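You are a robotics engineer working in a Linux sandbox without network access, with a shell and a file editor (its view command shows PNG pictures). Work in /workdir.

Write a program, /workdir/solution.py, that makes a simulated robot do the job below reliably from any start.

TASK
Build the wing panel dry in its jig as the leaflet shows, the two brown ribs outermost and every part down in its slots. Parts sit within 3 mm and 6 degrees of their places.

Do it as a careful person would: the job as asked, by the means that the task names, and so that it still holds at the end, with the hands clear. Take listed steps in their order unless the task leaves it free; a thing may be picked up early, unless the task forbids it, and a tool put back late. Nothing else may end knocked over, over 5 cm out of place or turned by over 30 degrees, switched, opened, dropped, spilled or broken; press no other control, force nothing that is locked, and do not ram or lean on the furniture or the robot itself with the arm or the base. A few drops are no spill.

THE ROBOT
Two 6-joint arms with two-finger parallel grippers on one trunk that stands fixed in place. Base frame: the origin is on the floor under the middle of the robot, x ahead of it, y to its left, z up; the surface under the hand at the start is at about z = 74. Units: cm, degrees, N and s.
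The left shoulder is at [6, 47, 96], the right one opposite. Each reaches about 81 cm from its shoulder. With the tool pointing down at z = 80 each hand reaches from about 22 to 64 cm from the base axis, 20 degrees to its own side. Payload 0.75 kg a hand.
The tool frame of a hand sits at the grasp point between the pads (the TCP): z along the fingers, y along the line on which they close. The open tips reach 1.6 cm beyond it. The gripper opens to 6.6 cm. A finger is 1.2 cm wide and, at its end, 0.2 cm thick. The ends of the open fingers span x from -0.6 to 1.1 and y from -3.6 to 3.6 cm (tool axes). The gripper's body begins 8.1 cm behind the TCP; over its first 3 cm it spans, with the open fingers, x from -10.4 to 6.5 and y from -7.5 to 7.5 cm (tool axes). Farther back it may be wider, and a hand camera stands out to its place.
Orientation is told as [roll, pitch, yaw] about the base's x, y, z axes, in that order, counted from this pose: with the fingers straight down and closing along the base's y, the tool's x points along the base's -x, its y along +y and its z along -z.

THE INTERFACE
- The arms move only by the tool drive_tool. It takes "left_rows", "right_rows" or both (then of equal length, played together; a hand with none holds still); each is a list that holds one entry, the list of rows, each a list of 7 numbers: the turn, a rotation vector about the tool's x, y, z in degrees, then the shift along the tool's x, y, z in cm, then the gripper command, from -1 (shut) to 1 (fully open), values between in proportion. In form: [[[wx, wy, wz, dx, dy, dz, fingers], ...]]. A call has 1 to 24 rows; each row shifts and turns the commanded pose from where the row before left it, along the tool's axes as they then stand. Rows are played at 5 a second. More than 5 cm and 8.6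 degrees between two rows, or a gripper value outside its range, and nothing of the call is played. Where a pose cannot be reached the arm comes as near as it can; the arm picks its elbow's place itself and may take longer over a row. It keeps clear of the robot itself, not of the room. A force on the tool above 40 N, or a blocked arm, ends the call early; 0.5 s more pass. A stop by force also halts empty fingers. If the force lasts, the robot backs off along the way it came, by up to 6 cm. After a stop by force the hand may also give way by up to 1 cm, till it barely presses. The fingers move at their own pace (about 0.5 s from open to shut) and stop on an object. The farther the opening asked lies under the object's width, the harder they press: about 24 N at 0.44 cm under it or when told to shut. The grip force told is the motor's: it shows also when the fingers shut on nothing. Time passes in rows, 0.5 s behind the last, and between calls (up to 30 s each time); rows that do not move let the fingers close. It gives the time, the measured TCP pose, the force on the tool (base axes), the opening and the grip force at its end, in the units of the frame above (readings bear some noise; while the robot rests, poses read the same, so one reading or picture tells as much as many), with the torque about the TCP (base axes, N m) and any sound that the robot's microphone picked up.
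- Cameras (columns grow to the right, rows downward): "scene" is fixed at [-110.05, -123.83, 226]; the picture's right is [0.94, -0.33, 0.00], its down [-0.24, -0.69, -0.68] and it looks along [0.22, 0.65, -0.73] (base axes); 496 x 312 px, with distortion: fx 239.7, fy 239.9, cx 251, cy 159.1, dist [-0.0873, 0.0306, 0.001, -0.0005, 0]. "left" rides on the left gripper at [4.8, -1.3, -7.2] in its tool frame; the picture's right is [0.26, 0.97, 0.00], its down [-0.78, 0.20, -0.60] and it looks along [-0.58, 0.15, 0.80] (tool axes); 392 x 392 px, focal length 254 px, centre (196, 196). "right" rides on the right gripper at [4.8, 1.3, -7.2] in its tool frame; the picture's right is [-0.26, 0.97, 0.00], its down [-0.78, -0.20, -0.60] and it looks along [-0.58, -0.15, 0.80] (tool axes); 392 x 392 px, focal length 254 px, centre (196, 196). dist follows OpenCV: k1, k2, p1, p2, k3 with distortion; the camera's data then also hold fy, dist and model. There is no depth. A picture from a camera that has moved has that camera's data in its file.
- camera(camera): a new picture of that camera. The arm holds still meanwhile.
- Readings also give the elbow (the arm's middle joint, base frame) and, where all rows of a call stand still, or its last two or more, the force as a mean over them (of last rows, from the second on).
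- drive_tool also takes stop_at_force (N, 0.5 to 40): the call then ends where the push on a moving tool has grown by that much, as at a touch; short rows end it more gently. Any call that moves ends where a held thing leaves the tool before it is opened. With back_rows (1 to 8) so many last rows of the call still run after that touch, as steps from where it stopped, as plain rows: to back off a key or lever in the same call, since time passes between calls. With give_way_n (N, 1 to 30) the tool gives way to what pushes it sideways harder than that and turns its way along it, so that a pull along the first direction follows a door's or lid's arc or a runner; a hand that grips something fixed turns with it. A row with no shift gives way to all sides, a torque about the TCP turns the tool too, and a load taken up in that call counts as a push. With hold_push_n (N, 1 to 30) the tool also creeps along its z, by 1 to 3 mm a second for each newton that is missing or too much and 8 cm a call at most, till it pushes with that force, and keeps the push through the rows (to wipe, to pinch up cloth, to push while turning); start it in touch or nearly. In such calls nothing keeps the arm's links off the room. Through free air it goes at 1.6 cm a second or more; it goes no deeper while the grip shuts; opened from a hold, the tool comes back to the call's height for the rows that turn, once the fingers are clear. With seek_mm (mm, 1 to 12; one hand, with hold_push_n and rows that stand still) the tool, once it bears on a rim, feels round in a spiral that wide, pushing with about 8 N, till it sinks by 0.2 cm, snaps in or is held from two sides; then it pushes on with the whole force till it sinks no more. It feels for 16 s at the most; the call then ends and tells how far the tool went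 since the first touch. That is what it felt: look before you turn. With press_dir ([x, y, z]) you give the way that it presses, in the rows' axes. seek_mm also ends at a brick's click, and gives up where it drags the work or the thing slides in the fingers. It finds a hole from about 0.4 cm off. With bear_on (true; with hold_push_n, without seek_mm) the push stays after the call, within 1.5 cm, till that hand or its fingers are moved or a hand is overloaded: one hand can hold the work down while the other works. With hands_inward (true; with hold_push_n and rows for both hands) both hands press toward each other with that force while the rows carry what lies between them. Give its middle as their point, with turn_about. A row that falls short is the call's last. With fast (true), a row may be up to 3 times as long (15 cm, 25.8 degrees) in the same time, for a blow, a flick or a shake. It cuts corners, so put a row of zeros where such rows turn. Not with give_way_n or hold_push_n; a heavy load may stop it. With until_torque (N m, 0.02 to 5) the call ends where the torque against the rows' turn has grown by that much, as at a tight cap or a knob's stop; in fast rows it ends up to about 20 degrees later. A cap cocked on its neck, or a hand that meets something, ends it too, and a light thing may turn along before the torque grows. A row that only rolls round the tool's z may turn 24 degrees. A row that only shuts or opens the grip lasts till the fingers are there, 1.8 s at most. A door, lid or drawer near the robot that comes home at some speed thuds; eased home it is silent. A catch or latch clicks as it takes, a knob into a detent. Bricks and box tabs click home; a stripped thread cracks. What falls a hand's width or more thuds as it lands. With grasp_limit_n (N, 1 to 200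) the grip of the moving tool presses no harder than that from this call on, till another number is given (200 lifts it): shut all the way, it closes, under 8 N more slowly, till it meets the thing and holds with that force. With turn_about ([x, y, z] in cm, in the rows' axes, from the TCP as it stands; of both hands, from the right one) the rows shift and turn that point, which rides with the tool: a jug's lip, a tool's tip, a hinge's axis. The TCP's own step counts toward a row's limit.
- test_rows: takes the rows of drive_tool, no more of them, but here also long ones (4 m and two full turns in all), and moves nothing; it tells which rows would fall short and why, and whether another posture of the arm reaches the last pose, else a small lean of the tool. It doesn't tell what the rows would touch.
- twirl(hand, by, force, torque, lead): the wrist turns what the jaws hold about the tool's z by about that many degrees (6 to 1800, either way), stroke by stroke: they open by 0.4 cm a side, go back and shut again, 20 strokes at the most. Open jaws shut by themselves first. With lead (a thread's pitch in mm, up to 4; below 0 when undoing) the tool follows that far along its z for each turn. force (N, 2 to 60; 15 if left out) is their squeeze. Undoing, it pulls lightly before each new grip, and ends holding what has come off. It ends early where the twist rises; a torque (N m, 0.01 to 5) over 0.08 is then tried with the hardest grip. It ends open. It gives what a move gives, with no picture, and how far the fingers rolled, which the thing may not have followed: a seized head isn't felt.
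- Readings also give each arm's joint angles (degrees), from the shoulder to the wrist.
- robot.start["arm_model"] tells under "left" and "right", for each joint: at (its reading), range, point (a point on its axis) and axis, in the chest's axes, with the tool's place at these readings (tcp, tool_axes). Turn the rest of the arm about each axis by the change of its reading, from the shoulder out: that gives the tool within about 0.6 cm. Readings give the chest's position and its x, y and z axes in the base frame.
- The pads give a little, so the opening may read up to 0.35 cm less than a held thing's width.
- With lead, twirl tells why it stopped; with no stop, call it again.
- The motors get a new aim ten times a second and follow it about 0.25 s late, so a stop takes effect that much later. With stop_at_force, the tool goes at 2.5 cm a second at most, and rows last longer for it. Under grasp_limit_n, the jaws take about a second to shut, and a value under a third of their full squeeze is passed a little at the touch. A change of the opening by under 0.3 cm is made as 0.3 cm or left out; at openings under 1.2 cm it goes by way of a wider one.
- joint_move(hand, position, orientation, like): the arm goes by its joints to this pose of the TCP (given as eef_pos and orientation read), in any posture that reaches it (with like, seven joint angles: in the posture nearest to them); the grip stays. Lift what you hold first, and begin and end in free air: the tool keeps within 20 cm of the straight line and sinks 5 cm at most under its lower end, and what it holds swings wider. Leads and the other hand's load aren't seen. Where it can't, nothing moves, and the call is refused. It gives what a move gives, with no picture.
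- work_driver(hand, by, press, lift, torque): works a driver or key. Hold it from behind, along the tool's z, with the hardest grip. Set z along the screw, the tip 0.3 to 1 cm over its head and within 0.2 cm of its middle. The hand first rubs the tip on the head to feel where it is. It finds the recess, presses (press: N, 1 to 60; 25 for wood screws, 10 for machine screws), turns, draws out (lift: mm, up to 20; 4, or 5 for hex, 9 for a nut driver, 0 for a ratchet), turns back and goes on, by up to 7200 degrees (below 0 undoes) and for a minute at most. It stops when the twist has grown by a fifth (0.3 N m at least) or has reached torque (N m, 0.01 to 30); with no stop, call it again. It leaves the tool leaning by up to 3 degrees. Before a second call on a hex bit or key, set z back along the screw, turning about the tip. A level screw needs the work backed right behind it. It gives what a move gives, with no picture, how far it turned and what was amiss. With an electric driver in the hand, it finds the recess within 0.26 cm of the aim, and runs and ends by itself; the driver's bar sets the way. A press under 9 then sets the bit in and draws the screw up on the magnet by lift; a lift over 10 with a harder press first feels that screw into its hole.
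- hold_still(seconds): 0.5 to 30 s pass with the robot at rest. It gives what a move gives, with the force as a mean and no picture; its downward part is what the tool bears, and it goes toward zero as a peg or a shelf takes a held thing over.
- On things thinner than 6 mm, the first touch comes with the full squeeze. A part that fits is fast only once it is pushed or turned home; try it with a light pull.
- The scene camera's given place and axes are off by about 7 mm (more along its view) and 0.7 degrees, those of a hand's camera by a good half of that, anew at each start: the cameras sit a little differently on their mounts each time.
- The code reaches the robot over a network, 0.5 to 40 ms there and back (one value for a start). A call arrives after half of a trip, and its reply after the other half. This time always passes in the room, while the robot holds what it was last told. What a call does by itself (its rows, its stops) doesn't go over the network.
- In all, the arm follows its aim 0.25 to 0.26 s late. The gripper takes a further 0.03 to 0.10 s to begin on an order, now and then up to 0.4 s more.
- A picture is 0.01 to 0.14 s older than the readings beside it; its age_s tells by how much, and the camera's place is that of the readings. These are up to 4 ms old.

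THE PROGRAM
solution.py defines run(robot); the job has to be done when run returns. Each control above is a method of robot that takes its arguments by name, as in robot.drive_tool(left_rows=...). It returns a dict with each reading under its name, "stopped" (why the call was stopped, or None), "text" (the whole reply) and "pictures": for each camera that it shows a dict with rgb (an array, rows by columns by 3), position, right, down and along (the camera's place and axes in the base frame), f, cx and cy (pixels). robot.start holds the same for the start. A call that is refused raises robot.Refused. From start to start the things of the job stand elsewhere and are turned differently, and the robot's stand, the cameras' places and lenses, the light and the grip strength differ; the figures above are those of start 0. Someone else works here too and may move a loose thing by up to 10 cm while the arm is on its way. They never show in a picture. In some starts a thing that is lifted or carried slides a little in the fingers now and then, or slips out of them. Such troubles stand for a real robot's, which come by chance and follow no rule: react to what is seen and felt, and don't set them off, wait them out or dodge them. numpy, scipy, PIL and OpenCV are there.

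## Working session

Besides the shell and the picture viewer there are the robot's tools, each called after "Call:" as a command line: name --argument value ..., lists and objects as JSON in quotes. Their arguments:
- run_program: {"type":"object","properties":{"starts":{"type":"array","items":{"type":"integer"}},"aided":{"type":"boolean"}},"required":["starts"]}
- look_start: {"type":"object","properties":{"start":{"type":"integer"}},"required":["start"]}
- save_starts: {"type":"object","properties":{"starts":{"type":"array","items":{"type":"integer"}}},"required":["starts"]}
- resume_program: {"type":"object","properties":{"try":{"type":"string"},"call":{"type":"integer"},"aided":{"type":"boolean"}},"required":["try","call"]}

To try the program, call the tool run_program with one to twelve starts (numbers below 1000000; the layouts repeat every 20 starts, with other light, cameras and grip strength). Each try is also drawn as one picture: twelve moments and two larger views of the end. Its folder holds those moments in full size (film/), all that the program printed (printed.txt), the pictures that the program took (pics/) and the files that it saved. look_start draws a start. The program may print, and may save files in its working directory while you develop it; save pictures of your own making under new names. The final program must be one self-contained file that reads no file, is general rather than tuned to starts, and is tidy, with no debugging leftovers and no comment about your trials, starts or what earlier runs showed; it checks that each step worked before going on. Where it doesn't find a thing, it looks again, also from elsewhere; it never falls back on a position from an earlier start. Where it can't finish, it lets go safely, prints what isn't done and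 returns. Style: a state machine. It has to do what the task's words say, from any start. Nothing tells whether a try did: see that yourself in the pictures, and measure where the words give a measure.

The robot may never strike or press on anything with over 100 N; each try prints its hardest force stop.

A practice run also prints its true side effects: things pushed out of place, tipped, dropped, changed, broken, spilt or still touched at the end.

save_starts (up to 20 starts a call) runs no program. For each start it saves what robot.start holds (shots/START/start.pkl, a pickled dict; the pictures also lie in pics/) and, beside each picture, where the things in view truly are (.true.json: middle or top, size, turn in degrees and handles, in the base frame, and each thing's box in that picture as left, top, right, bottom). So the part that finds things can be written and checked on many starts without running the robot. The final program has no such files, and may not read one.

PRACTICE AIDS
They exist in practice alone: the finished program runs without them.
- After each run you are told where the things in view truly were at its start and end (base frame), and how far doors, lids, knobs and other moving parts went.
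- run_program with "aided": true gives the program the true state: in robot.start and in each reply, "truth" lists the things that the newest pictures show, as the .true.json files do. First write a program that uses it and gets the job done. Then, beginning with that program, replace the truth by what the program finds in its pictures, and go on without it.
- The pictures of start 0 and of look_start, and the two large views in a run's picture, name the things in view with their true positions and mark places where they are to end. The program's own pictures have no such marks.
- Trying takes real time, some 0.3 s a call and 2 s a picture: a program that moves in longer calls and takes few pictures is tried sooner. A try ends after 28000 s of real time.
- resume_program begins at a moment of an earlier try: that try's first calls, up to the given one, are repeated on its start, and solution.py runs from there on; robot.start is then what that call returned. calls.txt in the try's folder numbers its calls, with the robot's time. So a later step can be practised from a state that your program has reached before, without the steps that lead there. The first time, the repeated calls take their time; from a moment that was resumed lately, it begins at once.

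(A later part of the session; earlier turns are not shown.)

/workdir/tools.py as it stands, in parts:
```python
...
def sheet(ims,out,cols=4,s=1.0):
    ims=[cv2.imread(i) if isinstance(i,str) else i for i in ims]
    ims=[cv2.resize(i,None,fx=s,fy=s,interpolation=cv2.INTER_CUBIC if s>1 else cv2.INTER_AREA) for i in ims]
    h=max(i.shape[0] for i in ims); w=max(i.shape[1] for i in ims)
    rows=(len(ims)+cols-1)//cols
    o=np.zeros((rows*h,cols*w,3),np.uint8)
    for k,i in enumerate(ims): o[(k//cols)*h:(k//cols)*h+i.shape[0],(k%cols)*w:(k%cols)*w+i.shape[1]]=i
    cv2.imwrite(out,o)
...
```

Call:
run_program --starts '[124,125,126,127,128,129,130,131,132,133,134,135]' --aided false

```text
start 124: the program ran to its end; ended at 2318 s after 1105 calls; force stops 0; side effects: none; picture: runs/022_start124/film.png
truly, at the start (base frame, cm): main spar middle [36.1, -7.8, 76.0], turned -85.0 degrees; rear spar middle [32.1, -8.2, 75.5], turned -85.0 degrees; end rib middle [55.1, 34.3, 76.1], turned -90.0 degrees; foam core rib middle [55.1, 41.3, 76.1], turned -90.0 degrees; foam core rib middle [55.1, 37.8, 76.1], turned -90.0 degrees; foam core rib middle [55.1, 30.8, 76.1], turned -90.0 degrees; foam core rib middle [55.2, 27.3, 76.1], turned -90.0 degrees; foam core rib middle [55.2, 20.3, 76.1], turned -90.0 degrees; end rib middle [55.2, 23.8, 76.1], turned -90.0 degrees; servo mount middle [33.6, 40.2, 75.5], turned 38.0 degrees; servo mount middle [37.8, 26.7, 75.5], turned -103.0 degrees; carbon tube middle [43.1, -29.6, 75.9], turned 1.0 degrees; spruce stringer middle [43.2, -33.6, 75.8], turned 1.0 degrees; leading edge strip middle [43.2, -38.3, 76.5], turned 1.0 degrees; trailing edge strip middle [52.0, -44.7, 76.0], turned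 -179.0 degrees; rib holder middle [55.1, 30.8, 74.7], turned -90.0 degrees
truly, at the end (base frame, cm): main spar middle [47.2, -3.5, 77.6], turned -90.0 degrees; rear spar middle [54.7, -3.5, 77.1], turned 90.0 degrees; end rib middle [50.2, 11.5, 77.7], turned -90.0 degrees; foam core rib middle [50.2, -3.5, 77.7], turned -90.0 degrees; foam core rib middle [50.2, -8.5, 77.7], turned -90.0 degrees; foam core rib middle [50.2, -13.5, 77.7], turned -90.0 degrees; foam core rib middle [50.2, 6.5, 77.7], turned -90.0 degrees; foam core rib middle [50.2, 1.5, 77.7], turned -90.0 degrees; end rib middle [50.2, -18.5, 77.7], turned -90.0 degrees; servo mount middle [51.0, 4.1, 77.7], turned -91.0 degrees; servo mount middle [51.0, -11.0, 77.7], turned -90.0 degrees; carbon tube middle [45.1, -3.4, 78.4], turned -90.0 degrees; spruce stringer middle [52.7, -3.5, 78.2], turned -90.0 degrees; leading edge strip middle [42.5, -3.5, 77.3], turned -90.0 degrees; trailing edge strip middle [58.8, -3.6, 76.8], turned -90.0 degrees; blue mailer left inner wall middle [41.7, -63.1, 74.1], turned to 0.0 degrees (shut 90.0, open 0.0)
truly, parts that move: blue mailer left inner wall turns from 90 (shut) to 0 (open) degrees: 0 at the start, 0 to 0 on the way, 0 at the end; blue mailer left front ear turns from 90 (shut) to 0 (open) degrees: -0 at the start, -0 to -0 on the way, -0 at the end; blue mailer left outer wall turns from 90 (shut) to 0 (open) degrees: -0 at the start, -0 to -0 on the way, -0 at the end; blue mailer left back ear turns from 90 (shut) to 0 (open) degrees: 0 at the start, 0 to 0 on the way, 0 at the end; blue mailer front wall turns from 90 (shut) to 0 (open) degrees: 0 at the start, 0 to 0 on the way, 0 at the end; blue mailer left wall top turns from 90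 (shut) to 0 (open) degrees: 0 at the start, 0 to 0 on the way, 0 at the end
The wing panel is built.

start 125: the program ran to its end; ended at 1365 s after 740 calls; force stops 0; side effects: none; picture: runs/022_start125/film.png
truly, at the start (base frame, cm): main spar middle [35.0, -7.9, 76.0], turned -87.0 degrees; rear spar middle [31.0, -8.1, 75.5], turned -87.0 degrees; end rib middle [53.9, 33.0, 76.1], turned -98.0 degrees; foam core rib middle [54.9, 39.9, 76.1], turned -98.0 degrees; foam core rib middle [54.4, 36.5, 76.1], turned -98.0 degrees; foam core rib middle [53.4, 29.5, 76.1], turned -98.0 degrees; foam core rib middle [52.9, 26.1, 76.1], turned -98.0 degrees; foam core rib middle [51.9, 19.1, 76.1], turned -98.0 degrees; end rib middle [52.4, 22.6, 76.1], turned -98.0 degrees; servo mount middle [33.5, 27.0, 75.5], turned 80.0 degrees; servo mount middle [40.2, 37.6, 75.5], turned -90.0 degrees; carbon tube middle [42.3, -30.1, 75.9], turned 1.0 degrees; spruce stringer middle [42.4, -34.1, 75.8], turned 1.0 degrees; leading edge strip middle [42.5, -38.8, 76.5], turned 1.0 degrees; trailing edge strip middle [51.6, -48.3, 76.0], turned -153.0 degrees; spar holder middle [33.0, -8.0, 74.8], turned -87.0 degrees
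truly, at the end (base frame, cm): main spar middle [47.2, -3.5, 77.6], turned -90.0 degrees; rear spar middle [54.7, -3.5, 77.1], turned -90.0 degrees; end rib middle [50.2, 11.5, 77.7], turned -90.0 degrees; foam core rib middle [50.2, -8.4, 77.7], turned -90.0 degrees; foam core rib middle [50.2, -3.4, 77.7], turned -90.0 degrees; foam core rib middle [50.2, -13.5, 77.7], turned -90.0 degrees; foam core rib middle [50.2, 1.5, 77.7], turned -90.0 degrees; foam core rib middle [50.2, 6.5, 77.7], turned -90.0 degrees; end rib middle [50.2, -18.4, 77.7], turned -90.0 degrees; servo mount middle [51.0, 3.9, 77.7], turned -90.0 degrees; servo mount middle [51.0, -10.9, 77.7], turned -90.0 degrees; carbon tube middle [45.1, -3.5, 78.4], turned -90.0 degrees; spruce stringer middle [52.7, -3.5, 78.2], turned -90.0 degrees; leading edge strip middle [42.5, -3.5, 77.3], turned -90.0 degrees; trailing edge strip middle [58.8, -3.5, 76.8], turned -90.0 degrees; blue mailer left inner wall middle [41.7, -63.1, 74.1], turned to 0.0 degrees (shut 90.0, open 0.0)
truly, parts that move: blue mailer left inner wall turns from 90 (shut) to 0 (open) degrees: 0 at the start, 0 to 0 on the way, 0 at the end; blue mailer left front ear turns from 90 (shut) to 0 (open) degrees: -0 at the start, -0 to -0 on the way, -0 at the end; blue mailer left outer wall turns from 90 (shut) to 0 (open) degrees: -0 at the start, -0 to -0 on the way, -0 at the end; blue mailer left back ear turns from 90 (shut) to 0 (open) degrees: 0 at the start, 0 to 0 on the way, 0 at the end; blue mailer left lid wing turns from 90 (shut) to 0 (open) degrees: 0 at the start, 0 to 0 on the way, 0 at the end; blue mailer left wall top turns from 90 (shut) to 0 (open) degrees: 0 at the start, 0 to 0 on the way, 0 at the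 end
The wing panel is built.

start 126: the program ran to its end; ended at 1875 s after 812 calls; force stops 0; side effects: none; picture: runs/022_start126/film.png
truly, at the start (base frame, cm): main spar middle [38.3, -15.7, 76.0], turned -90.0 degrees; rear spar middle [29.5, -17.7, 74.9], turned 89.0 degrees; end rib middle [57.3, 17.9, 76.1], turned -88.0 degrees; foam core rib middle [57.0, 24.9, 76.1], turned -88.0 degrees; foam core rib middle [57.2, 21.4, 76.1], turned -88.0 degrees; foam core rib middle [57.5, 14.4, 76.1], turned -88.0 degrees; foam core rib middle [57.6, 10.9, 76.1], turned -88.0 degrees; foam core rib middle [57.9, 3.9, 76.1], turned -88.0 degrees; end rib middle [57.7, 7.4, 76.1], turned -88.0 degrees; servo mount middle [35.8, 11.3, 75.5], turned -159.0 degrees; servo mount middle [42.5, 23.6, 75.5], turned -140.0 degrees; carbon tube middle [41.2, -42.3, 75.9], turned 11.0 degrees; spruce stringer middle [42.0, -46.2, 75.8], turned 11.0 degrees; leading edge strip middle [42.9, -50.8, 76.5], turned 11.0 degrees; trailing edge strip middle [63.5, -62.7, 74.6], turned -173.0 degrees; spar holder middle [36.3, -15.7, 74.8], turned -90.0 degrees
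truly, at the end (base frame, cm): main spar middle [47.2, -18.5, 77.6], turned -90.0 degrees; rear spar middle [54.7, -18.5, 77.1], turned -90.0 degrees; end rib middle [50.3, -3.5, 77.7], turned -90.0 degrees; foam core rib middle [50.3, -18.5, 77.7], turned -90.0 degrees; foam core rib middle [50.3, -28.5, 77.7], turned -90.0 degrees; foam core rib middle [50.3, -23.5, 77.7], turned -90.0 degrees; foam core rib middle [50.3, -13.5, 77.7], turned -90.0 degrees; foam core rib middle [50.3, -8.5, 77.7], turned -90.0 degrees; end rib middle [50.3, -33.5, 77.7], turned -90.0 degrees; servo mount middle [51.0, -11.0, 77.7], turned -90.0 degrees; servo mount middle [51.0, -26.0, 77.7], turned -90.0 degrees; carbon tube middle [45.2, -18.5, 78.4], turned -90.0 degrees; spruce stringer middle [52.8, -18.5, 78.2], turned -90.0 degrees; leading edge strip middle [42.6, -18.5, 77.3], turned -90.0 degrees; trailing edge strip middle [61.0, -18.8, 77.2], turned -80.0 degrees; strip holder middle [42.8, -50.3, 75.0], turned -79.0 degrees
truly, parts that move: blue mailer left inner wall turns from 90 (shut) to 0 (open) degrees: 0 at the start, 0 to 0 on the way, 0 at the end
Not done, since the trailing edge is not where it was. Not in place: trailing edge (1).

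start 127: the program ran to its end; ended at 1430 s after 740 calls; force stops 0; side effects: none; picture: runs/022_start127/film.png
truly, at the start (base frame, cm): main spar middle [33.2, -8.0, 76.0], turned -90.0 degrees; rear spar middle [29.2, -8.0, 75.5], turned -90.0 degrees; end rib middle [54.6, 36.9, 76.1], turned -86.0 degrees; foam core rib middle [54.1, 43.9, 76.1], turned -86.0 degrees; foam core rib middle [54.3, 40.4, 76.1], turned -86.0 degrees; foam core rib middle [54.9, 33.4, 76.1], turned -86.0 degrees; foam core rib middle [55.1, 29.9, 76.1], turned -86.0 degrees; foam core rib middle [55.7, 22.9, 76.1], turned -86.0 degrees; end rib middle [55.4, 26.4, 76.1], turned -86.0 degrees; servo mount middle [32.3, 15.7, 75.5], turned -84.0 degrees; servo mount middle [40.7, 32.7, 75.5], turned 119.0 degrees; carbon tube middle [46.7, -28.8, 75.9], turned 0.0 degrees; spruce stringer middle [46.7, -32.8, 75.8], turned 0.0 degrees; leading edge strip middle [45.5, -50.1, 75.1], turned 179.0 degrees; trailing edge strip middle [46.7, -43.8, 76.0], turned 0.0 degrees; spar holder middle [31.2, -8.0, 74.8], turned -90.0 degrees
truly, at the end (base frame, cm): main spar middle [47.2, -3.5, 77.6], turned -90.0 degrees; rear spar middle [54.7, -3.5, 77.1], turned -90.0 degrees; end rib middle [50.3, 11.5, 77.7], turned -91.0 degrees; foam core rib middle [50.2, -3.5, 77.7], turned -90.0 degrees; foam core rib middle [50.2, -8.5, 77.7], turned -90.0 degrees; foam core rib middle [50.2, -13.5, 77.7], turned -90.0 degrees; foam core rib middle [50.2, 6.5, 77.7], turned -91.0 degrees; foam core rib middle [50.2, 1.5, 77.7], turned -90.0 degrees; end rib middle [50.1, -18.5, 77.7], turned -90.0 degrees; servo mount middle [51.0, -10.9, 77.7], turned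 -90.0 degrees; servo mount middle [51.0, 4.0, 77.7], turned -90.0 degrees; carbon tube middle [45.1, -3.4, 78.4], turned -90.0 degrees; spruce stringer middle [52.7, -3.6, 78.2], turned -90.0 degrees; leading edge strip middle [42.5, -3.4, 77.3], turned -90.0 degrees; trailing edge strip middle [58.9, -3.5, 76.8], turned -90.0 degrees; blue mailer left inner wall middle [41.7, -63.1, 74.1], turned to 0.0 degrees (shut 90.0, open 0.0)
truly, parts that move: blue mailer left inner wall turns from 90 (shut) to 0 (open) degrees: 0 at the start, 0 to 0 on the way, 0 at the end; blue mailer left front ear turns from 90 (shut) to 0 (open) degrees: -0 at the start, -0 to -0 on the way, -0 at the end; blue mailer left outer wall turns from 90 (shut) to 0 (open) degrees: -0 at the start, -0 to -0 on the way, -0 at the end; blue mailer left back ear turns from 90 (shut) to 0 (open) degrees: 0 at the start, 0 to 0 on the way, 0 at the end; blue mailer front wall turns from 90 (shut) to 0 (open) degrees: 0 at the start, 0 to 0 on the way, 0 at the end; blue mailer left wall top turns from 90 (shut) to 0 (open) degrees: 0 at the start, 0 to 0 on the way, 0 at the end
The wing panel is built.

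start 128: the program ran to its end; ended at 1667 s after 857 calls; force stops 0; side effects: none; picture: runs/022_start128/film.png
truly, at the start (base frame, cm): main spar middle [41.2, -7.7, 76.0], turned -84.0 degrees; rear spar middle [37.2, -8.2, 75.5], turned -84.0 degrees; end rib middle [60.2, 29.7, 76.1], turned -86.0 degrees; foam core rib middle [59.6, 36.7, 76.1], turned -86.0 degrees; foam core rib middle [59.9, 33.2, 76.1], turned -86.0 degrees; foam core rib middle [60.4, 26.2, 76.1], turned -86.0 degrees; foam core rib middle [60.7, 22.7, 76.1], turned -86.0 degrees; foam core rib middle [61.2, 15.7, 76.1], turned -86.0 degrees; end rib middle [61.0, 19.2, 76.1], turned -86.0 degrees; servo mount middle [37.7, 15.7, 75.5], turned -31.0 degrees; servo mount middle [37.0, 28.2, 75.5], turned 86.0 degrees; carbon tube middle [47.0, -32.4, 75.9], turned -11.0 degrees; spruce stringer middle [46.2, -36.4, 75.8], turned -11.0 degrees; leading edge strip middle [45.3, -41.0, 76.5], turned -11.0 degrees; trailing edge strip middle [58.9, -56.0, 74.8], turned -141.0 degrees; spar holder middle [39.2, -7.9, 74.8], turned -84.0 degrees
truly, at the end (base frame, cm): main spar middle [52.2, -8.5, 77.6], turned -90.0 degrees; rear spar middle [59.7, -8.5, 77.1], turned -90.0 degrees; end rib middle [55.2, 6.5, 77.7], turned -90.0 degrees; foam core rib middle [55.2, -18.5, 77.7], turned -90.0 degrees; foam core rib middle [55.2, -13.5, 77.7], turned -90.0 degrees; foam core rib middle [55.2, -8.5, 77.7], turned -90.0 degrees; foam core rib middle [55.2, -3.5, 77.7], turned -90.0 degrees; foam core rib middle [55.2, 1.5, 77.7], turned -90.0 degrees; end rib middle [55.2, -23.5, 77.7], turned -90.0 degrees; servo mount middle [56.0, -15.9, 77.7],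 turned -90.0 degrees; servo mount middle [56.0, -0.9, 77.7], turned -90.0 degrees; carbon tube middle [50.1, -8.5, 78.4], turned -90.0 degrees; spruce stringer middle [57.7, -8.5, 78.2], turned -90.0 degrees; leading edge strip middle [47.5, -8.6, 77.3], turned -90.0 degrees; trailing edge strip middle [63.8, -8.4, 76.8], turned -90.0 degrees; blue mailer left inner wall middle [46.7, -68.1, 74.2], turned to -0.0 degrees (shut 90.0, open 0.0)
truly, parts that move: blue mailer left inner wall turns from 90 (shut) to 0 (open) degrees: 0 at the start, 0 to 0 on the way, -0 at the end
The wing panel is built.

start 129: the program ran to its end; ended at 1421 s after 776 calls; force stops 0; side effects: none; picture: runs/022_start129/film.png
truly, at the start (base frame, cm): main spar middle [32.3, -2.0, 76.0], turned -91.0 degrees; rear spar middle [30.4, 5.7, 75.5], turned -91.0 degrees; end rib middle [62.0, 36.8, 76.1], turned -90.0 degrees; foam core rib middle [62.0, 43.8, 76.1], turned -90.0 degrees; foam core rib middle [62.0, 40.3, 76.1], turned -90.0 degrees; foam core rib middle [62.0, 33.3, 76.1], turned -90.0 degrees; foam core rib middle [62.0, 29.8, 76.1], turned -90.0 degrees; foam core rib middle [62.1, 22.8, 76.1], turned -90.0 degrees; end rib middle [62.1, 26.3, 76.1], turned -90.0 degrees; servo mount middle [40.8, 39.1, 75.5], turned -78.0 degrees; servo mount middle [41.5, 20.7, 75.5], turned -51.0 degrees; carbon tube middle [49.6, -29.5, 75.9], turned -20.0 degrees; spruce stringer middle [48.2, -33.2, 75.8], turned -20.0 degrees; leading edge strip middle [46.6, -37.6, 76.5], turned -20.0 degrees; trailing edge strip middle [44.4, -43.5, 76.0], turned -20.0 degrees; spar holder middle [30.3, -1.9, 74.8], turned -91.0 degrees
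truly, at the end (base frame, cm): main spar middle [47.2, -3.5, 77.6], turned -90.0 degrees; rear spar middle [54.7, -3.5, 77.1], turned -90.0 degrees; end rib middle [50.2, 11.6, 77.7], turned -90.0 degrees; foam core rib middle [50.2, -13.4, 77.7], turned -90.0 degrees; foam core rib middle [50.2, -8.4, 77.7], turned -90.0 degrees; foam core rib middle [50.2, 1.6, 77.7], turned -90.0 degrees; foam core rib middle [50.2, 6.6, 77.7], turned -90.0 degrees; foam core rib middle [50.2, -3.4, 77.7], turned -91.0 degrees; end rib middle [50.2, -18.5, 77.7], turned -91.0 degrees; servo mount middle [50.9, -11.0, 77.7], turned -90.0 degrees; servo mount middle [51.0, 4.1, 77.7], turned -90.0 degrees; carbon tube middle [45.1, -3.4, 78.4], turned 90.0 degrees; spruce stringer middle [52.7, -3.3, 78.2], turned -90.0 degrees; leading edge strip middle [42.6, -3.5, 77.3], turned -90.0 degrees; trailing edge strip middle [58.9, -3.5, 76.8], turned -90.0 degrees; blue mailer left inner wall middle [41.7, -63.1, 74.1], turned to 0.0 degrees (shut 90.0, open 0.0)
truly, parts that move: blue mailer left inner wall turns from 90 (shut) to 0 (open) degrees: 0 at the start, 0 to 0 on the way, 0 at the end; blue mailer left front ear turns from 90 (shut) to 0 (open) degrees: -0 at the start, -0 to -0 on the way, -0 at the end; blue mailer left outer wall turns from 90 (shut) to 0 (open) degrees: -0 at the start, -0 to -0 on the way, -0 at the end; blue mailer left wall top turns from 90 (shut) to 0 (open) degrees: 0 at the start, 0 to 0 on the way, 0 at the end; blue mailer left back ear turns from 90 (shut) to 0 (open) degrees: 0 at the start, 0 to 0 on the way, 0 at the end; blue mailer left lid wing turns from 90 (shut) to 0 (open) degrees: 0 at the start, 0 to 0 on the way, 0 at the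 end
The wing panel is built.

start 130: the program ran to its end; ended at 1287 s after 710 calls; force stops 0; side effects: none; picture: runs/022_start130/film.png
truly, at the start (base frame, cm): main spar middle [32.2, 2.2, 76.0], turned -90.0 degrees; rear spar middle [28.2, 2.3, 75.5], turned -90.0 degrees; end rib middle [55.8, 37.6, 76.1], turned -79.0 degrees; foam core rib middle [54.4, 44.5, 76.1], turned -79.0 degrees; foam core rib middle [55.1, 41.0, 76.1], turned -79.0 degrees; foam core rib middle [56.5, 34.2, 76.1], turned -79.0 degrees; foam core rib middle [57.2, 30.7, 76.1], turned -79.0 degrees; foam core rib middle [58.6, 23.9, 76.1], turned -79.0 degrees; end rib middle [57.9, 27.3, 76.1], turned -79.0 degrees; servo mount middle [31.0, 34.3, 75.5], turned 144.0 degrees; servo mount middle [40.7, 26.7, 75.5], turned 41.0 degrees; carbon tube middle [43.6, -21.7, 75.9], turned 4.0 degrees; spruce stringer middle [43.9, -25.7, 75.8], turned 4.0 degrees; leading edge strip middle [44.2, -30.4, 76.5], turned 4.0 degrees; trailing edge strip middle [49.4, -40.3, 75.4], turned 169.0 degrees; spar holder middle [30.2, 2.2, 74.8], turned -90.0 degrees
truly, at the end (base frame, cm): main spar middle [47.2, 1.5, 77.6], turned -90.0 degrees; rear spar middle [54.7, 1.5, 77.1], turned -90.0 degrees; end rib middle [50.2, 16.5, 77.7], turned -90.0 degrees; foam core rib middle [50.2, 11.5, 77.7], turned -90.0 degrees; foam core rib middle [50.2, -8.6, 77.7], turned -90.0 degrees; foam core rib middle [50.2, 6.5, 77.7], turned -90.0 degrees; foam core rib middle [50.2, 1.5, 77.7], turned -90.0 degrees; foam core rib middle [50.2, -3.5, 77.7], turned -90.0 degrees; end rib middle [50.2, -13.5, 77.7], turned -90.0 degrees; servo mount middle [51.0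, -6.0, 77.7], turned -90.0 degrees; servo mount middle [51.0, 9.0, 77.7], turned -90.0 degrees; carbon tube middle [45.1, 1.5, 78.4], turned -90.0 degrees; spruce stringer middle [52.7, 1.6, 78.2], turned -90.0 degrees; leading edge strip middle [42.6, 1.4, 77.3], turned -90.0 degrees; trailing edge strip middle [58.9, 1.6, 76.8], turned -90.0 degrees; blue mailer left inner wall middle [41.7, -58.1, 74.1], turned to 0.0 degrees (shut 90.0, open 0.0)
truly, parts that move: blue mailer left inner wall turns from 90 (shut) to 0 (open) degrees: 0 at the start, 0 to 0 on the way, 0 at the end; blue mailer left wall top turns from 90 (shut) to 0 (open) degrees: 0 at the start, 0 to 0 on the way, 0 at the end; blue mailer left front ear turns from 90 (shut) to 0 (open) degrees: -0 at the start, -0 to -0 on the way, -0 at the end; blue mailer left outer wall turns from 90 (shut) to 0 (open) degrees: -0 at the start, -0 to -0 on the way, -0 at the end; blue mailer left back ear turns from 90 (shut) to 0 (open) degrees: 0 at the start, 0 to 0 on the way, 0 at the end
The wing panel is built.

start 131: the program ran to its end; ended at 1449 s after 756 calls; force stops 0; side effects: none; picture: runs/022_start131/film.png
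truly, at the start (base frame, cm): main spar middle [33.0, -9.0, 76.0], turned -89.0 degrees; rear spar middle [29.0, -9.1, 75.5], turned -89.0 degrees; foam core rib middle [63.7, 12.3, 76.1], turned -86.0 degrees; servo mount middle [43.8, 12.2, 75.5], turned 109.0 degrees; carbon tube middle [44.8, -35.6, 75.9], turned 1.0 degrees; spruce stringer middle [44.9, -39.6, 75.8], turned 1.0 degrees; leading edge strip middle [44.9, -44.4, 76.5], turned 1.0 degrees; trailing edge strip middle [53.1, -57.1, 74.6], turned 0.0 degrees; spar holder middle [31.0, -9.1, 74.8], turned -89.0 degrees; wing panel leaflet middle [73.2, -13.8, 87.3], turned -91.0 degrees
truly, at the end (base frame, cm): main spar middle [47.2, -13.4, 77.6], turned -90.0 degrees; rear spar middle [54.7, -13.4, 77.1], turned 90.0 degrees; end rib middle [50.2, 1.5, 77.7], turned -90.0 degrees; foam core rib middle [50.2, -23.5, 77.7], turned -90.0 degrees; foam core rib middle [50.2, -18.5, 77.7], turned -90.0 degrees; foam core rib middle [50.2, -13.5, 77.7], turned -90.0 degrees; foam core rib middle [50.2, -8.5, 77.7], turned -90.0 degrees; foam core rib middle [50.2, -3.4, 77.7], turned -90.0 degrees; end rib middle [50.2, -28.5, 77.7], turned -90.0 degrees; servo mount middle [51.0, -5.9, 77.7], turned -90.0 degrees; servo mount middle [51.0, -20.9, 77.7], turned -90.0 degrees; carbon tube middle [45.1, -13.5, 78.4], turned -90.0 degrees; spruce stringer middle [52.7, -13.5, 78.2], turned -90.0 degrees; leading edge strip middle [42.6, -13.5, 77.3], turned -90.0 degrees; trailing edge strip middle [58.9, -13.5, 76.8], turned -90.0 degrees; strip holder middle [44.9, -43.8, 75.0], turned -89.0 degrees
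truly, parts that move: blue mailer left inner wall turns from 90 (shut) to 0 (open) degrees: 0 at the start, 0 to 0 on the way, 0 at the end; blue mailer left front ear turns from 90 (shut) to 0 (open) degrees: -0 at the start, -0 to -0 on the way, -0 at the end; blue mailer left outer wall turns from 90 (shut) to 0 (open) degrees: -0 at the start, -0 to -0 on the way, -0 at the end; blue mailer left back ear turns from 90 (shut) to 0 (open) degrees: 0 at the start, 0 to 0 on the way, 0 at the end; blue mailer left lid wing turns from 90 (shut) to 0 (open) degrees: 0 at the start, 0 to 0 on the way, 0 at the end; blue mailer left wall top turns from 90 (shut) to 0 (open) degrees: 0 at the start, 0 to 0 on the way, 0 at the end; blue mailer lid turns from 90 (shut) to 0 (open) degrees: -0 at the start, -0 to -0 on the way, -0 at the end; blue mailer back wall turns from 90 (shut) to 0 (open) degrees: -0 at the start, -0 to -0 on the way, -0 at the end
The wing panel is built.

start 132: the program ran to its end; ended at 1592 s after 840 calls; force stops 0; side effects: none; picture: runs/022_start132/film.png
truly, at the start (base frame, cm): main spar middle [39.9, 0.4, 76.0], turned -84.0 degrees; rear spar middle [36.0, 0.0, 75.5], turned -84.0 degrees; end rib middle [52.4, 35.3, 76.1], turned -93.0 degrees; foam core rib middle [52.8, 42.3, 76.1], turned -93.0 degrees; foam core rib middle [52.6, 38.8, 76.1], turned -93.0 degrees; foam core rib middle [52.2, 31.8, 76.1], turned -93.0 degrees; foam core rib middle [52.0, 28.3, 76.1], turned -93.0 degrees; foam core rib middle [51.5, 21.3, 76.1], turned -93.0 degrees; end rib middle [51.7, 24.8, 76.1], turned -93.0 degrees; servo mount middle [39.5, 25.3, 75.5], turned -78.0 degrees; servo mount middle [38.6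, 36.9, 75.5], turned 6.0 degrees; carbon tube middle [49.8, -25.1, 75.9], turned 1.0 degrees; spruce stringer middle [49.9, -29.1, 75.8], turned 1.0 degrees; leading edge strip middle [50.0, -33.8, 76.5], turned 1.0 degrees; trailing edge strip middle [53.0, -48.1, 74.6], turned 178.0 degrees; spar holder middle [37.9, 0.2, 74.8], turned -84.0 degrees
truly, at the end (base frame, cm): main spar middle [52.2, -3.5, 77.6], turned -90.0 degrees; rear spar middle [59.7, -3.5, 77.1], turned -90.0 degrees; end rib middle [55.2, -18.5, 77.7], turned -90.0 degrees; foam core rib middle [55.2, -13.5, 77.7], turned -90.0 degrees; foam core rib middle [55.2, -8.5, 77.7], turned -90.0 degrees; foam core rib middle [55.2, -3.5, 77.7], turned -90.0 degrees; foam core rib middle [55.2, 1.5, 77.7], turned -90.0 degrees; foam core rib middle [55.2, 6.5, 77.7], turned -90.0 degrees; end rib middle [55.2, 11.5, 77.7], turned -90.0 degrees; servo mount middle [56.0, -11.0, 77.7], turned -90.0 degrees; servo mount middle [55.9, 3.9, 77.7], turned -90.0 degrees; carbon tube middle [50.1, -3.4, 78.4], turned 90.0 degrees; spruce stringer middle [57.7, -3.5, 78.2], turned 90.0 degrees; leading edge strip middle [47.6, -3.5, 77.3], turned -90.0 degrees; trailing edge strip middle [63.8, -3.5, 76.8], turned -90.0 degrees; blue mailer left inner wall middle [46.7, -63.1, 74.1], turned to 0.0 degrees (shut 90.0, open 0.0)
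truly, parts that move: blue mailer left inner wall turns from 90 (shut) to 0 (open) degrees: 0 at the start, 0 to 0 on the way, 0 at the end
The wing panel is built.

start 133: the program ran to its end; ended at 1610 s after 816 calls; force stops 0; side effects: none; picture: runs/022_start133/film.png
truly, at the start (base frame, cm): main spar middle [32.8, -21.6, 76.0], turned -87.0 degrees; rear spar middle [28.8, -21.8, 75.5], turned -87.0 degrees; end rib middle [55.8, 19.1, 76.1], turned -92.0 degrees; foam core rib middle [56.0, 26.1, 76.1], turned -92.0 degrees; foam core rib middle [55.9, 22.6, 76.1], turned -92.0 degrees; foam core rib middle [55.7, 15.6, 76.1], turned -92.0 degrees; foam core rib middle [55.6, 12.1, 76.1], turned -92.0 degrees; foam core rib middle [55.4, 5.1, 76.1], turned -92.0 degrees; end rib middle [55.5, 8.6, 76.1], turned -92.0 degrees; servo mount middle [36.7, 9.5, 75.5], turned 111.0 degrees; servo mount middle [32.4, 18.9, 75.5], turned -50.0 degrees; carbon tube middle [44.3, -43.1, 75.9], turned 0.0 degrees; spruce stringer middle [44.3, -47.1, 75.8], turned 0.0 degrees; leading edge strip middle [54.6, -65.0, 75.1], turned -1.0 degrees; trailing edge strip middle [43.9, -56.2, 76.0], turned -14.0 degrees; spar holder middle [30.8, -21.7, 74.8], turned -87.0 degrees
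truly, at the end (base frame, cm): main spar middle [47.2, -18.4, 77.6], turned 90.0 degrees; rear spar middle [54.7, -18.4, 77.1], turned 90.0 degrees; end rib middle [50.2, -33.4, 77.7], turned -90.0 degrees; foam core rib middle [50.2, -28.4, 77.7], turned -90.0 degrees; foam core rib middle [50.2, -23.4, 77.7], turned -90.0 degrees; foam core rib middle [50.2, -18.4, 77.7], turned -90.0 degrees; foam core rib middle [50.2, -13.4, 77.7], turned -90.0 degrees; foam core rib middle [50.2, -8.4, 77.7], turned -90.0 degrees; end rib middle [50.2, -3.4, 77.7], turned -90.0 degrees; servo mount middle [51.0, -26.0, 77.7], turned -90.0 degrees; servo mount middle [51.0, -10.9, 77.7], turned -89.0 degrees; carbon tube middle [45.1, -18.5, 78.4], turned -90.0 degrees; spruce stringer middle [52.7, -18.5, 78.2], turned -90.0 degrees; leading edge strip middle [42.6, -18.5, 77.3], turned -90.0 degrees; trailing edge strip middle [58.9, -18.5, 76.8], turned -90.0 degrees; strip holder middle [44.2, -51.3, 75.0], turned -90.0 degrees
truly, parts that move: blue mailer left inner wall turns from 90 (shut) to 0 (open) degrees: 0 at the start, 0 to 0 on the way, 0 at the end; blue mailer left outer wall turns from 90 (shut) to 0 (open) degrees: -0 at the start, -0 to -0 on the way, -0 at the end; blue mailer left wall top turns from 90 (shut) to 0 (open) degrees: 0 at the start, 0 to 0 on the way, 0 at the end; blue mailer left lid wing turns from 90 (shut) to 0 (open) degrees: 0 at the start, 0 to 0 on the way, 0 at the end; blue mailer left back ear turns from 90 (shut) to 0 (open) degrees: 0 at the start, 0 to 0 on the way, 0 at the end; blue mailer left front ear turns from 90 (shut) to 0 (open) degrees: -0 at the start, -0 to -0 on the way, -0 at the end
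The wing panel is built.

start 134: the program ran to its end; ended at 1475 s after 785 calls; force stops 0; side effects: none; picture: runs/022_start134/film.png
truly, at the start (base frame, cm): main spar middle [35.3, -9.9, 76.0], turned -90.0 degrees; rear spar middle [30.3, 11.2, 74.9], turned -94.0 degrees; end rib middle [54.6, 30.5, 76.1], turned -74.0 degrees; foam core rib middle [52.6, 37.2, 76.1], turned -74.0 degrees; foam core rib middle [53.6, 33.8, 76.1], turned -74.0 degrees; foam core rib middle [55.6, 27.1, 76.1], turned -74.0 degrees; foam core rib middle [56.5, 23.8, 76.1], turned -74.0 degrees; foam core rib middle [58.5, 17.0, 76.1], turned -74.0 degrees; end rib middle [57.5, 20.4, 76.1], turned -74.0 degrees; servo mount middle [37.1, 16.8, 75.5], turned 100.0 degrees; servo mount middle [38.4, 25.5, 75.5], turned -116.0 degrees; carbon tube middle [58.4, -30.2, 75.9], turned 10.0 degrees; spruce stringer middle [59.0, -34.2, 75.8], turned 10.0 degrees; leading edge strip middle [59.8, -38.8, 76.5], turned 10.0 degrees; trailing edge strip middle [66.1, -49.8, 75.4], turned -18.0 degrees; spar holder middle [33.3, -9.8, 74.8], turned -90.0 degrees
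truly, at the end (base frame, cm): main spar middle [47.2, -8.4, 77.6], turned -90.0 degrees; rear spar middle [54.7, -8.5, 77.1], turned -90.0 degrees; end rib middle [50.2, 6.5, 77.7], turned -90.0 degrees; foam core rib middle [50.3, -18.5, 77.7], turned -90.0 degrees; foam core rib middle [50.3, -13.4, 77.7], turned -90.0 degrees; foam core rib middle [50.2, 1.5, 77.7], turned -90.0 degrees; foam core rib middle [50.3, -8.5, 77.7], turned -90.0 degrees; foam core rib middle [50.2, -3.5, 77.7], turned -90.0 degrees; end rib middle [50.3, -23.5, 77.7], turned -90.0 degrees; servo mount middle [51.0, -1.0, 77.7], turned -90.0 degrees; servo mount middle [51.1, -15.9, 77.7], turned -90.0 degrees; carbon tube middle [45.2, -8.5, 78.4], turned 90.0 degrees; spruce stringer middle [52.7, -8.6, 78.2], turned 90.0 degrees; leading edge strip middle [42.6, -8.5, 77.3], turned -90.0 degrees; trailing edge strip middle [58.8, -8.6, 76.8], turned -90.0 degrees; blue mailer left inner wall middle [41.7, -68.1, 74.1], turned to 0.0 degrees (shut 90.0, open 0.0)
truly, parts that move: blue mailer left inner wall turns from 90 (shut) to 0 (open) degrees: 0 at the start, 0 to 0 on the way, 0 at the end; blue mailer left front ear turns from 90 (shut) to 0 (open) degrees: -0 at the start, -0 to -0 on the way, -0 at the end; blue mailer left outer wall turns from 90 (shut) to 0 (open) degrees: -0 at the start, -0 to -0 on the way, -0 at the end; blue mailer left back ear turns from 90 (shut) to 0 (open) degrees: 0 at the start, 0 to 0 on the way, 0 at the end; blue mailer front wall turns from 90 (shut) to 0 (open) degrees: 0 at the start, 0 to 0 on the way, 0 at the end; blue mailer left lid wing turns from 90 (shut) to 0 (open) degrees: 0 at the start, 0 to 0 on the way, 0 at the end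; blue mailer back wall turns from 90 (shut) to 0 (open) degrees: -0 at the start, -0 to -0 on the way, -0 at the end; blue mailer left wall top turns from 90 (shut) to 0 (open) degrees: 0 at the start, 0 to 0 on the way, 0 at the end
The wing panel is built.

start 135: the program ran to its end; ended at 1301 s after 695 calls; force stops 0; side effects: none; picture: runs/022_start135/film.png
truly, at the start (base frame, cm): main spar middle [36.7, 3.2, 76.0], turned -81.0 degrees; rear spar middle [32.8, 2.5, 75.5], turned -81.0 degrees; end rib middle [52.0, 33.5, 76.1], turned -79.0 degrees; foam core rib middle [50.7, 40.4, 76.1], turned -79.0 degrees; foam core rib middle [51.4, 36.9, 76.1], turned -79.0 degrees; foam core rib middle [52.7, 30.0, 76.1], turned -79.0 degrees; foam core rib middle [53.3, 26.6, 76.1], turned -79.0 degrees; foam core rib middle [54.6, 19.7, 76.1], turned -79.0 degrees; end rib middle [53.9, 23.2, 76.1], turned -79.0 degrees; servo mount middle [38.1, 43.0, 75.5], turned -30.0 degrees; servo mount middle [35.6, 29.5, 75.5], turned -12.0 degrees; carbon tube middle [51.0, -29.1, 75.9], turned -2.0 degrees; spruce stringer middle [50.9, -33.1, 75.8], turned -2.0 degrees; leading edge strip middle [50.7, -37.9, 76.5], turned -2.0 degrees; trailing edge strip middle [51.3, -50.6, 75.6], turned -146.0 degrees; spar holder middle [34.8, 2.8, 74.8], turned -81.0 degrees
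truly, at the end (base frame, cm): main spar middle [47.2, -3.5, 77.6], turned -90.0 degrees; rear spar middle [54.7, -3.5, 77.1], turned -90.0 degrees; foam core rib middle [50.2, -8.5, 77.7], turned -90.0 degrees; foam core rib middle [50.2, -13.5, 77.7], turned -90.0 degrees; foam core rib middle [50.1, 6.5, 77.7], turned -90.0 degrees; foam core rib middle [50.2, -3.5, 77.7], turned -90.0 degrees; foam core rib middle [50.1, 1.5, 77.7], turned -90.0 degrees; end rib middle [50.2, -18.5, 77.7], turned -90.0 degrees; servo mount middle [51.0, -11.0, 77.7], turned -90.0 degrees; servo mount middle [51.0, 3.9, 77.7], turned -90.0 degrees; carbon tube middle [45.0, -3.4, 78.4], turned 90.0 degrees; spruce stringer middle [52.6, -3.6, 78.2], turned 90.0 degrees; leading edge strip middle [42.6, -3.6, 77.3], turned -90.0 degrees; trailing edge strip middle [58.8, -3.5, 76.8], turned -90.0 degrees; blue mailer left inner wall middle [41.7, -63.1, 74.2], turned to -0.0 degrees (shut 90.0, open 0.0); blue mailer left wall top middle [41.7, -66.5, 74.2], turned to -0.0 degrees (shut 90.0, open 0.0)
truly, parts that move: blue mailer left inner wall turns from 90 (shut) to 0 (open) degrees: 0 at the start, 0 to 0 on the way, -0 at the end; blue mailer left wall top turns from 90 (shut) to 0 (open) degrees: -0 at the start, -0 to -0 on the way, -0 at the end
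The wing panel is built.
```

View /workdir/runs/022_start126/film.png

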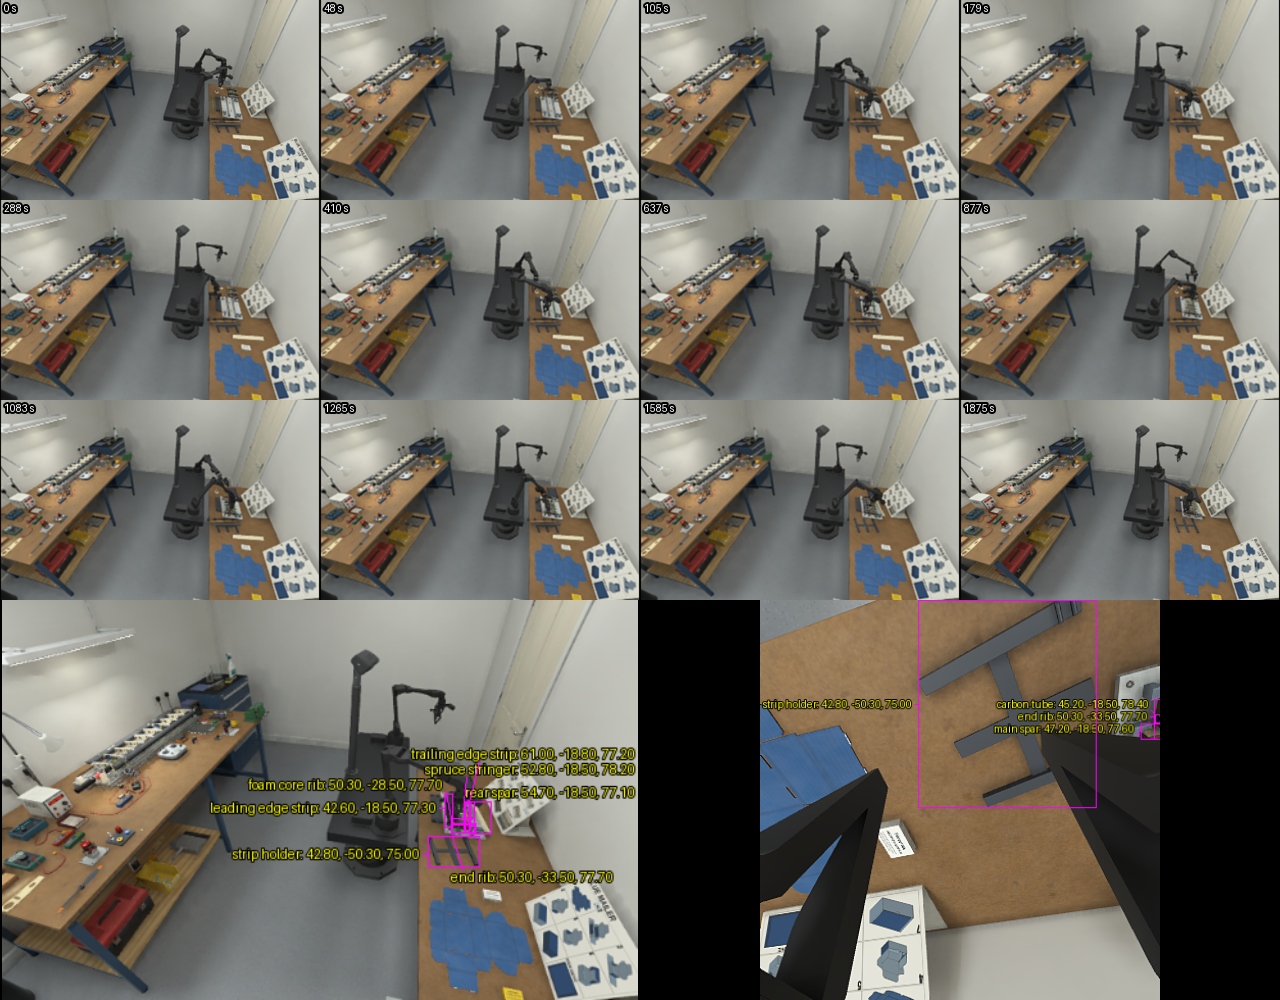

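```bash
cd /workdir && cp -r src tmp/src_022 && cp solution.py tmp/final_022.py && ls runs/022_start126 && head -c 600 runs/022_start126/calls.txt && tail -150 runs/022_start126/calls.txt | cut -c1-100 | awk '{printf "%s | ", $0} NR%5==0{print ""}'; ls runs/022_start126/pics | grep png | tail -60 | tr '\n' ' '
```

```text
calls.txt
film
film.png
pics
printed.txt
solution.py
1 2.1 s joint_move
2 4.2 s joint_move
3 8.8 s drive_tool
4 8.9 s camera
5 16.6 s drive_tool
6 18.7 s drive_tool
7 18.7 s camera
8 24.1 s drive_tool
9 24.1 s camera
10 29.1 s drive_tool
11 29.1 s camera
12 33.5 s drive_tool
13 33.5 s camera
14 39.4 s drive_tool
15 41.9 s drive_tool
16 41.9 s camera
17 47.7 s drive_tool
18 49.4 s drive_tool
19 49.4 s camera
20 55.0 s drive_tool
21 60.4 s drive_tool
22 61.3 s drive_tool
23 61.3 s camera
24 67.2 s drive_tool
25 70.9 s drive_tool
26 70.9 s camera
27 76.8 s drive_tool
28 82.1 s drive_tool
29 84.1 s drive_tool
30 84.1 s camera
31 87.9 s drive_tool
32663 1279.2 s drive_tool | 664 1280.7 s drive_tool | 665 1281.4 s drive_tool | 666 1282.2 s drive_tool | 667 1282.9 s drive_tool | 
668 1283.6 s drive_tool | 669 1284.8 s drive_tool | 670 1286.9 s drive_tool | 671 1291.8 s drive_tool | 672 1291.8 s camera | 
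673 1297.3 s drive_tool | 674 1299.0 s drive_tool | 675 1299.0 s camera | 676 1302.2 s drive_tool | 677 1302.9 s drive_tool | 
678 1303.8 s drive_tool | 679 1305.5 s drive_tool | 680 1306.3 s drive_tool | 681 1307.4 s drive_tool | 682 1309.4 s drive_tool | 
683 1310.2 s drive_tool | 684 1311.5 s drive_tool | 685 1311.5 s camera | 686 1311.7 s camera | 687 1318.5 s drive_tool | 
688 1320.2 s drive_tool | 689 1324.5 s drive_tool | 690 1324.5 s camera | 691 1327.5 s drive_tool | 692 1327.5 s camera | 
693 1335.4 s drive_tool | 694 1338.5 s drive_tool | 695 1338.5 s camera | 696 1339.5 s drive_tool | 697 1340.7 s drive_tool | 
698 1342.0 s drive_tool | 699 1343.9 s drive_tool | 700 1344.6 s drive_tool | 701 1345.8 s drive_tool | 702 1348.0 s drive_tool | 
703 1352.8 s drive_tool | 704 1352.8 s camera | 705 1358.3 s drive_tool | 706 1359.8 s drive_tool | 707 1359.8 s camera | 
708 1362.5 s drive_tool | 709 1363.8 s drive_tool | 710 1365.4 s drive_tool | 711 1366.9 s drive_tool | 712 1368.5 s drive_tool | 
713 1369.2 s drive_tool | 714 1370.3 s drive_tool | 715 1372.3 s drive_tool | 716 1373.0 s drive_tool | 717 1374.1 s drive_tool | 
718 1374.1 s camera | 719 1374.2 s camera | 720 1380.6 s drive_tool | 721 1382.1 s drive_tool | 722 1387.2 s drive_tool | 
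723 1387.2 s camera | 724 1389.5 s drive_tool | 725 1389.5 s camera | 726 1395.0 s drive_tool | 727 1395.0 s camera | 
728 1396.0 s drive_tool | 729 1397.1 s drive_tool | 730 1398.8 s drive_tool | 731 1400.8 s drive_tool | 732 1401.5 s drive_tool | 
733 1402.6 s drive_tool | 734 1405.0 s drive_tool | 735 1410.5 s drive_tool | 736 1413.1 s drive_tool | 737 1413.8 s drive_tool | 
738 1414.9 s drive_tool | 739 1416.7 s drive_tool | 740 1417.5 s joint_move | 741 1420.4 s drive_tool | 742 1420.5 s camera | 
743 1422.5 s drive_tool | 744 1422.6 s camera | 745 1425.9 s drive_tool | 746 1425.9 s camera | 747 1458.6 s drive_tool | 
748 1458.7 s camera | 749 1461.6 s drive_tool | 750 1461.6 s camera | 751 1463.9 s drive_tool | 752 1463.9 s camera | 
753 1499.2 s drive_tool | 754 1502.1 s drive_tool | 755 1502.1 s camera | 756 1506.7 s drive_tool | 757 1506.7 s camera | 
758 1509.2 s drive_tool | 759 1509.2 s camera | 760 1543.8 s drive_tool | 761 1543.8 s camera | 762 1546.6 s drive_tool | 
763 1546.6 s camera | 764 1549.3 s drive_tool | 765 1549.4 s camera | 766 1584.7 s drive_tool | 767 1586.4 s drive_tool | 
768 1586.5 s camera | 769 1588.8 s drive_tool | 770 1588.8 s camera | 771 1594.3 s drive_tool | 772 1597.0 s drive_tool | 
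773 1597.0 s camera | 774 1629.0 s drive_tool | 775 1629.0 s camera | 776 1631.3 s drive_tool | 777 1631.3 s camera | 
778 1633.6 s drive_tool | 779 1633.6 s camera | 780 1665.5 s drive_tool | 781 1665.6 s camera | 782 1667.5 s drive_tool | 
783 1667.5 s camera | 784 1673.0 s drive_tool | 785 1673.0 s camera | 786 1705.6 s drive_tool | 787 1705.6 s camera | 
788 1710.7 s drive_tool | 789 1710.7 s camera | 790 1712.8 s drive_tool | 791 1712.8 s camera | 792 1744.5 s drive_tool | 
793 1744.5 s camera | 794 1746.2 s drive_tool | 795 1746.2 s camera | 796 1750.5 s drive_tool | 797 1750.5 s camera | 
798 1782.7 s drive_tool | 799 1782.7 s camera | 800 1787.0 s drive_tool | 801 1787.0 s camera | 802 1789.5 s drive_tool | 
803 1789.5 s camera | 804 1824.9 s drive_tool | 805 1829.2 s drive_tool | 806 1829.2 s camera | 807 1832.1 s drive_tool | 
808 1832.2 s camera | 809 1837.7 s drive_tool | 810 1840.6 s drive_tool | 811 1840.6 s camera | 812 1875.1 s drive_tool | 
654_left.png 668_right.png 669_left.png 673_right.png 676_right.png 679_right.png 688_right.png 691_left.png 703_right.png 704_left.png 709_right.png 712_right.png 715_right.png 727_right.png 730_left.png 740_right.png 741_left.png 745_right.png 747_right.png 751_right.png 760_right.png 763_left.png 774_right.png 775_left.png 779_right.png 781_right.png 783_right.png 799_right.png 801_right.png 803_right.png 805_right.png 807_right.png 809_right.png 813_right.png 815_right.png 817_right.png 819_right.png 821_right.png 823_right.png 827_right.png 829_right.png 832_right.png 834_right.png 836_right.png 838_right.png 840_right.png 842_right.png 845_right.png 847_right.png 849_right.png 851_right.png 853_right.png 855_right.png 857_right.png 860_right.png 862_right.png 864_right.png 867_right.png 869_right.png 872_right.png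 
```

```bash
cd /workdir && cat > tmp/sh.py <<'EOF'
import sys,glob,cv2,numpy as np
sys.path[:0]=['/workdir']
from tools import sheet
d=sys.argv[1]; lo,hi=int(sys.argv[2]),int(sys.argv[3]); cols=int(sys.argv[4]) if len(sys.argv)>4 else 4
ims=[]
for f in sorted(glob.glob(d+'/pics/*.png'),key=lambda f:int(f.split('/')[-1].split('_')[0])):
    n=int(f.split('/')[-1].split('_')[0])
    if lo<=n<=hi and 'scene' not in f:
        im=cv2.imread(f); cv2.putText(im,f.split('/')[-1][:-4],(5,18),0,0.6,(0,255,255),2); ims.append(im)
sheet(ims,'/workdir/tmp/a.png',cols)
EOF
python3 tmp/sh.py runs/022_start126 700 803 4; grep -v "drive_tool$\|camera$" runs/022_start126/calls.txt | head; cat runs/022_start126/printed.txt
```

```text
1 2.1 s joint_move
2 4.2 s joint_move
740 1417.5 s joint_move
Not done, since the trailing edge is not where it was. Not in place: trailing edge (1).
```

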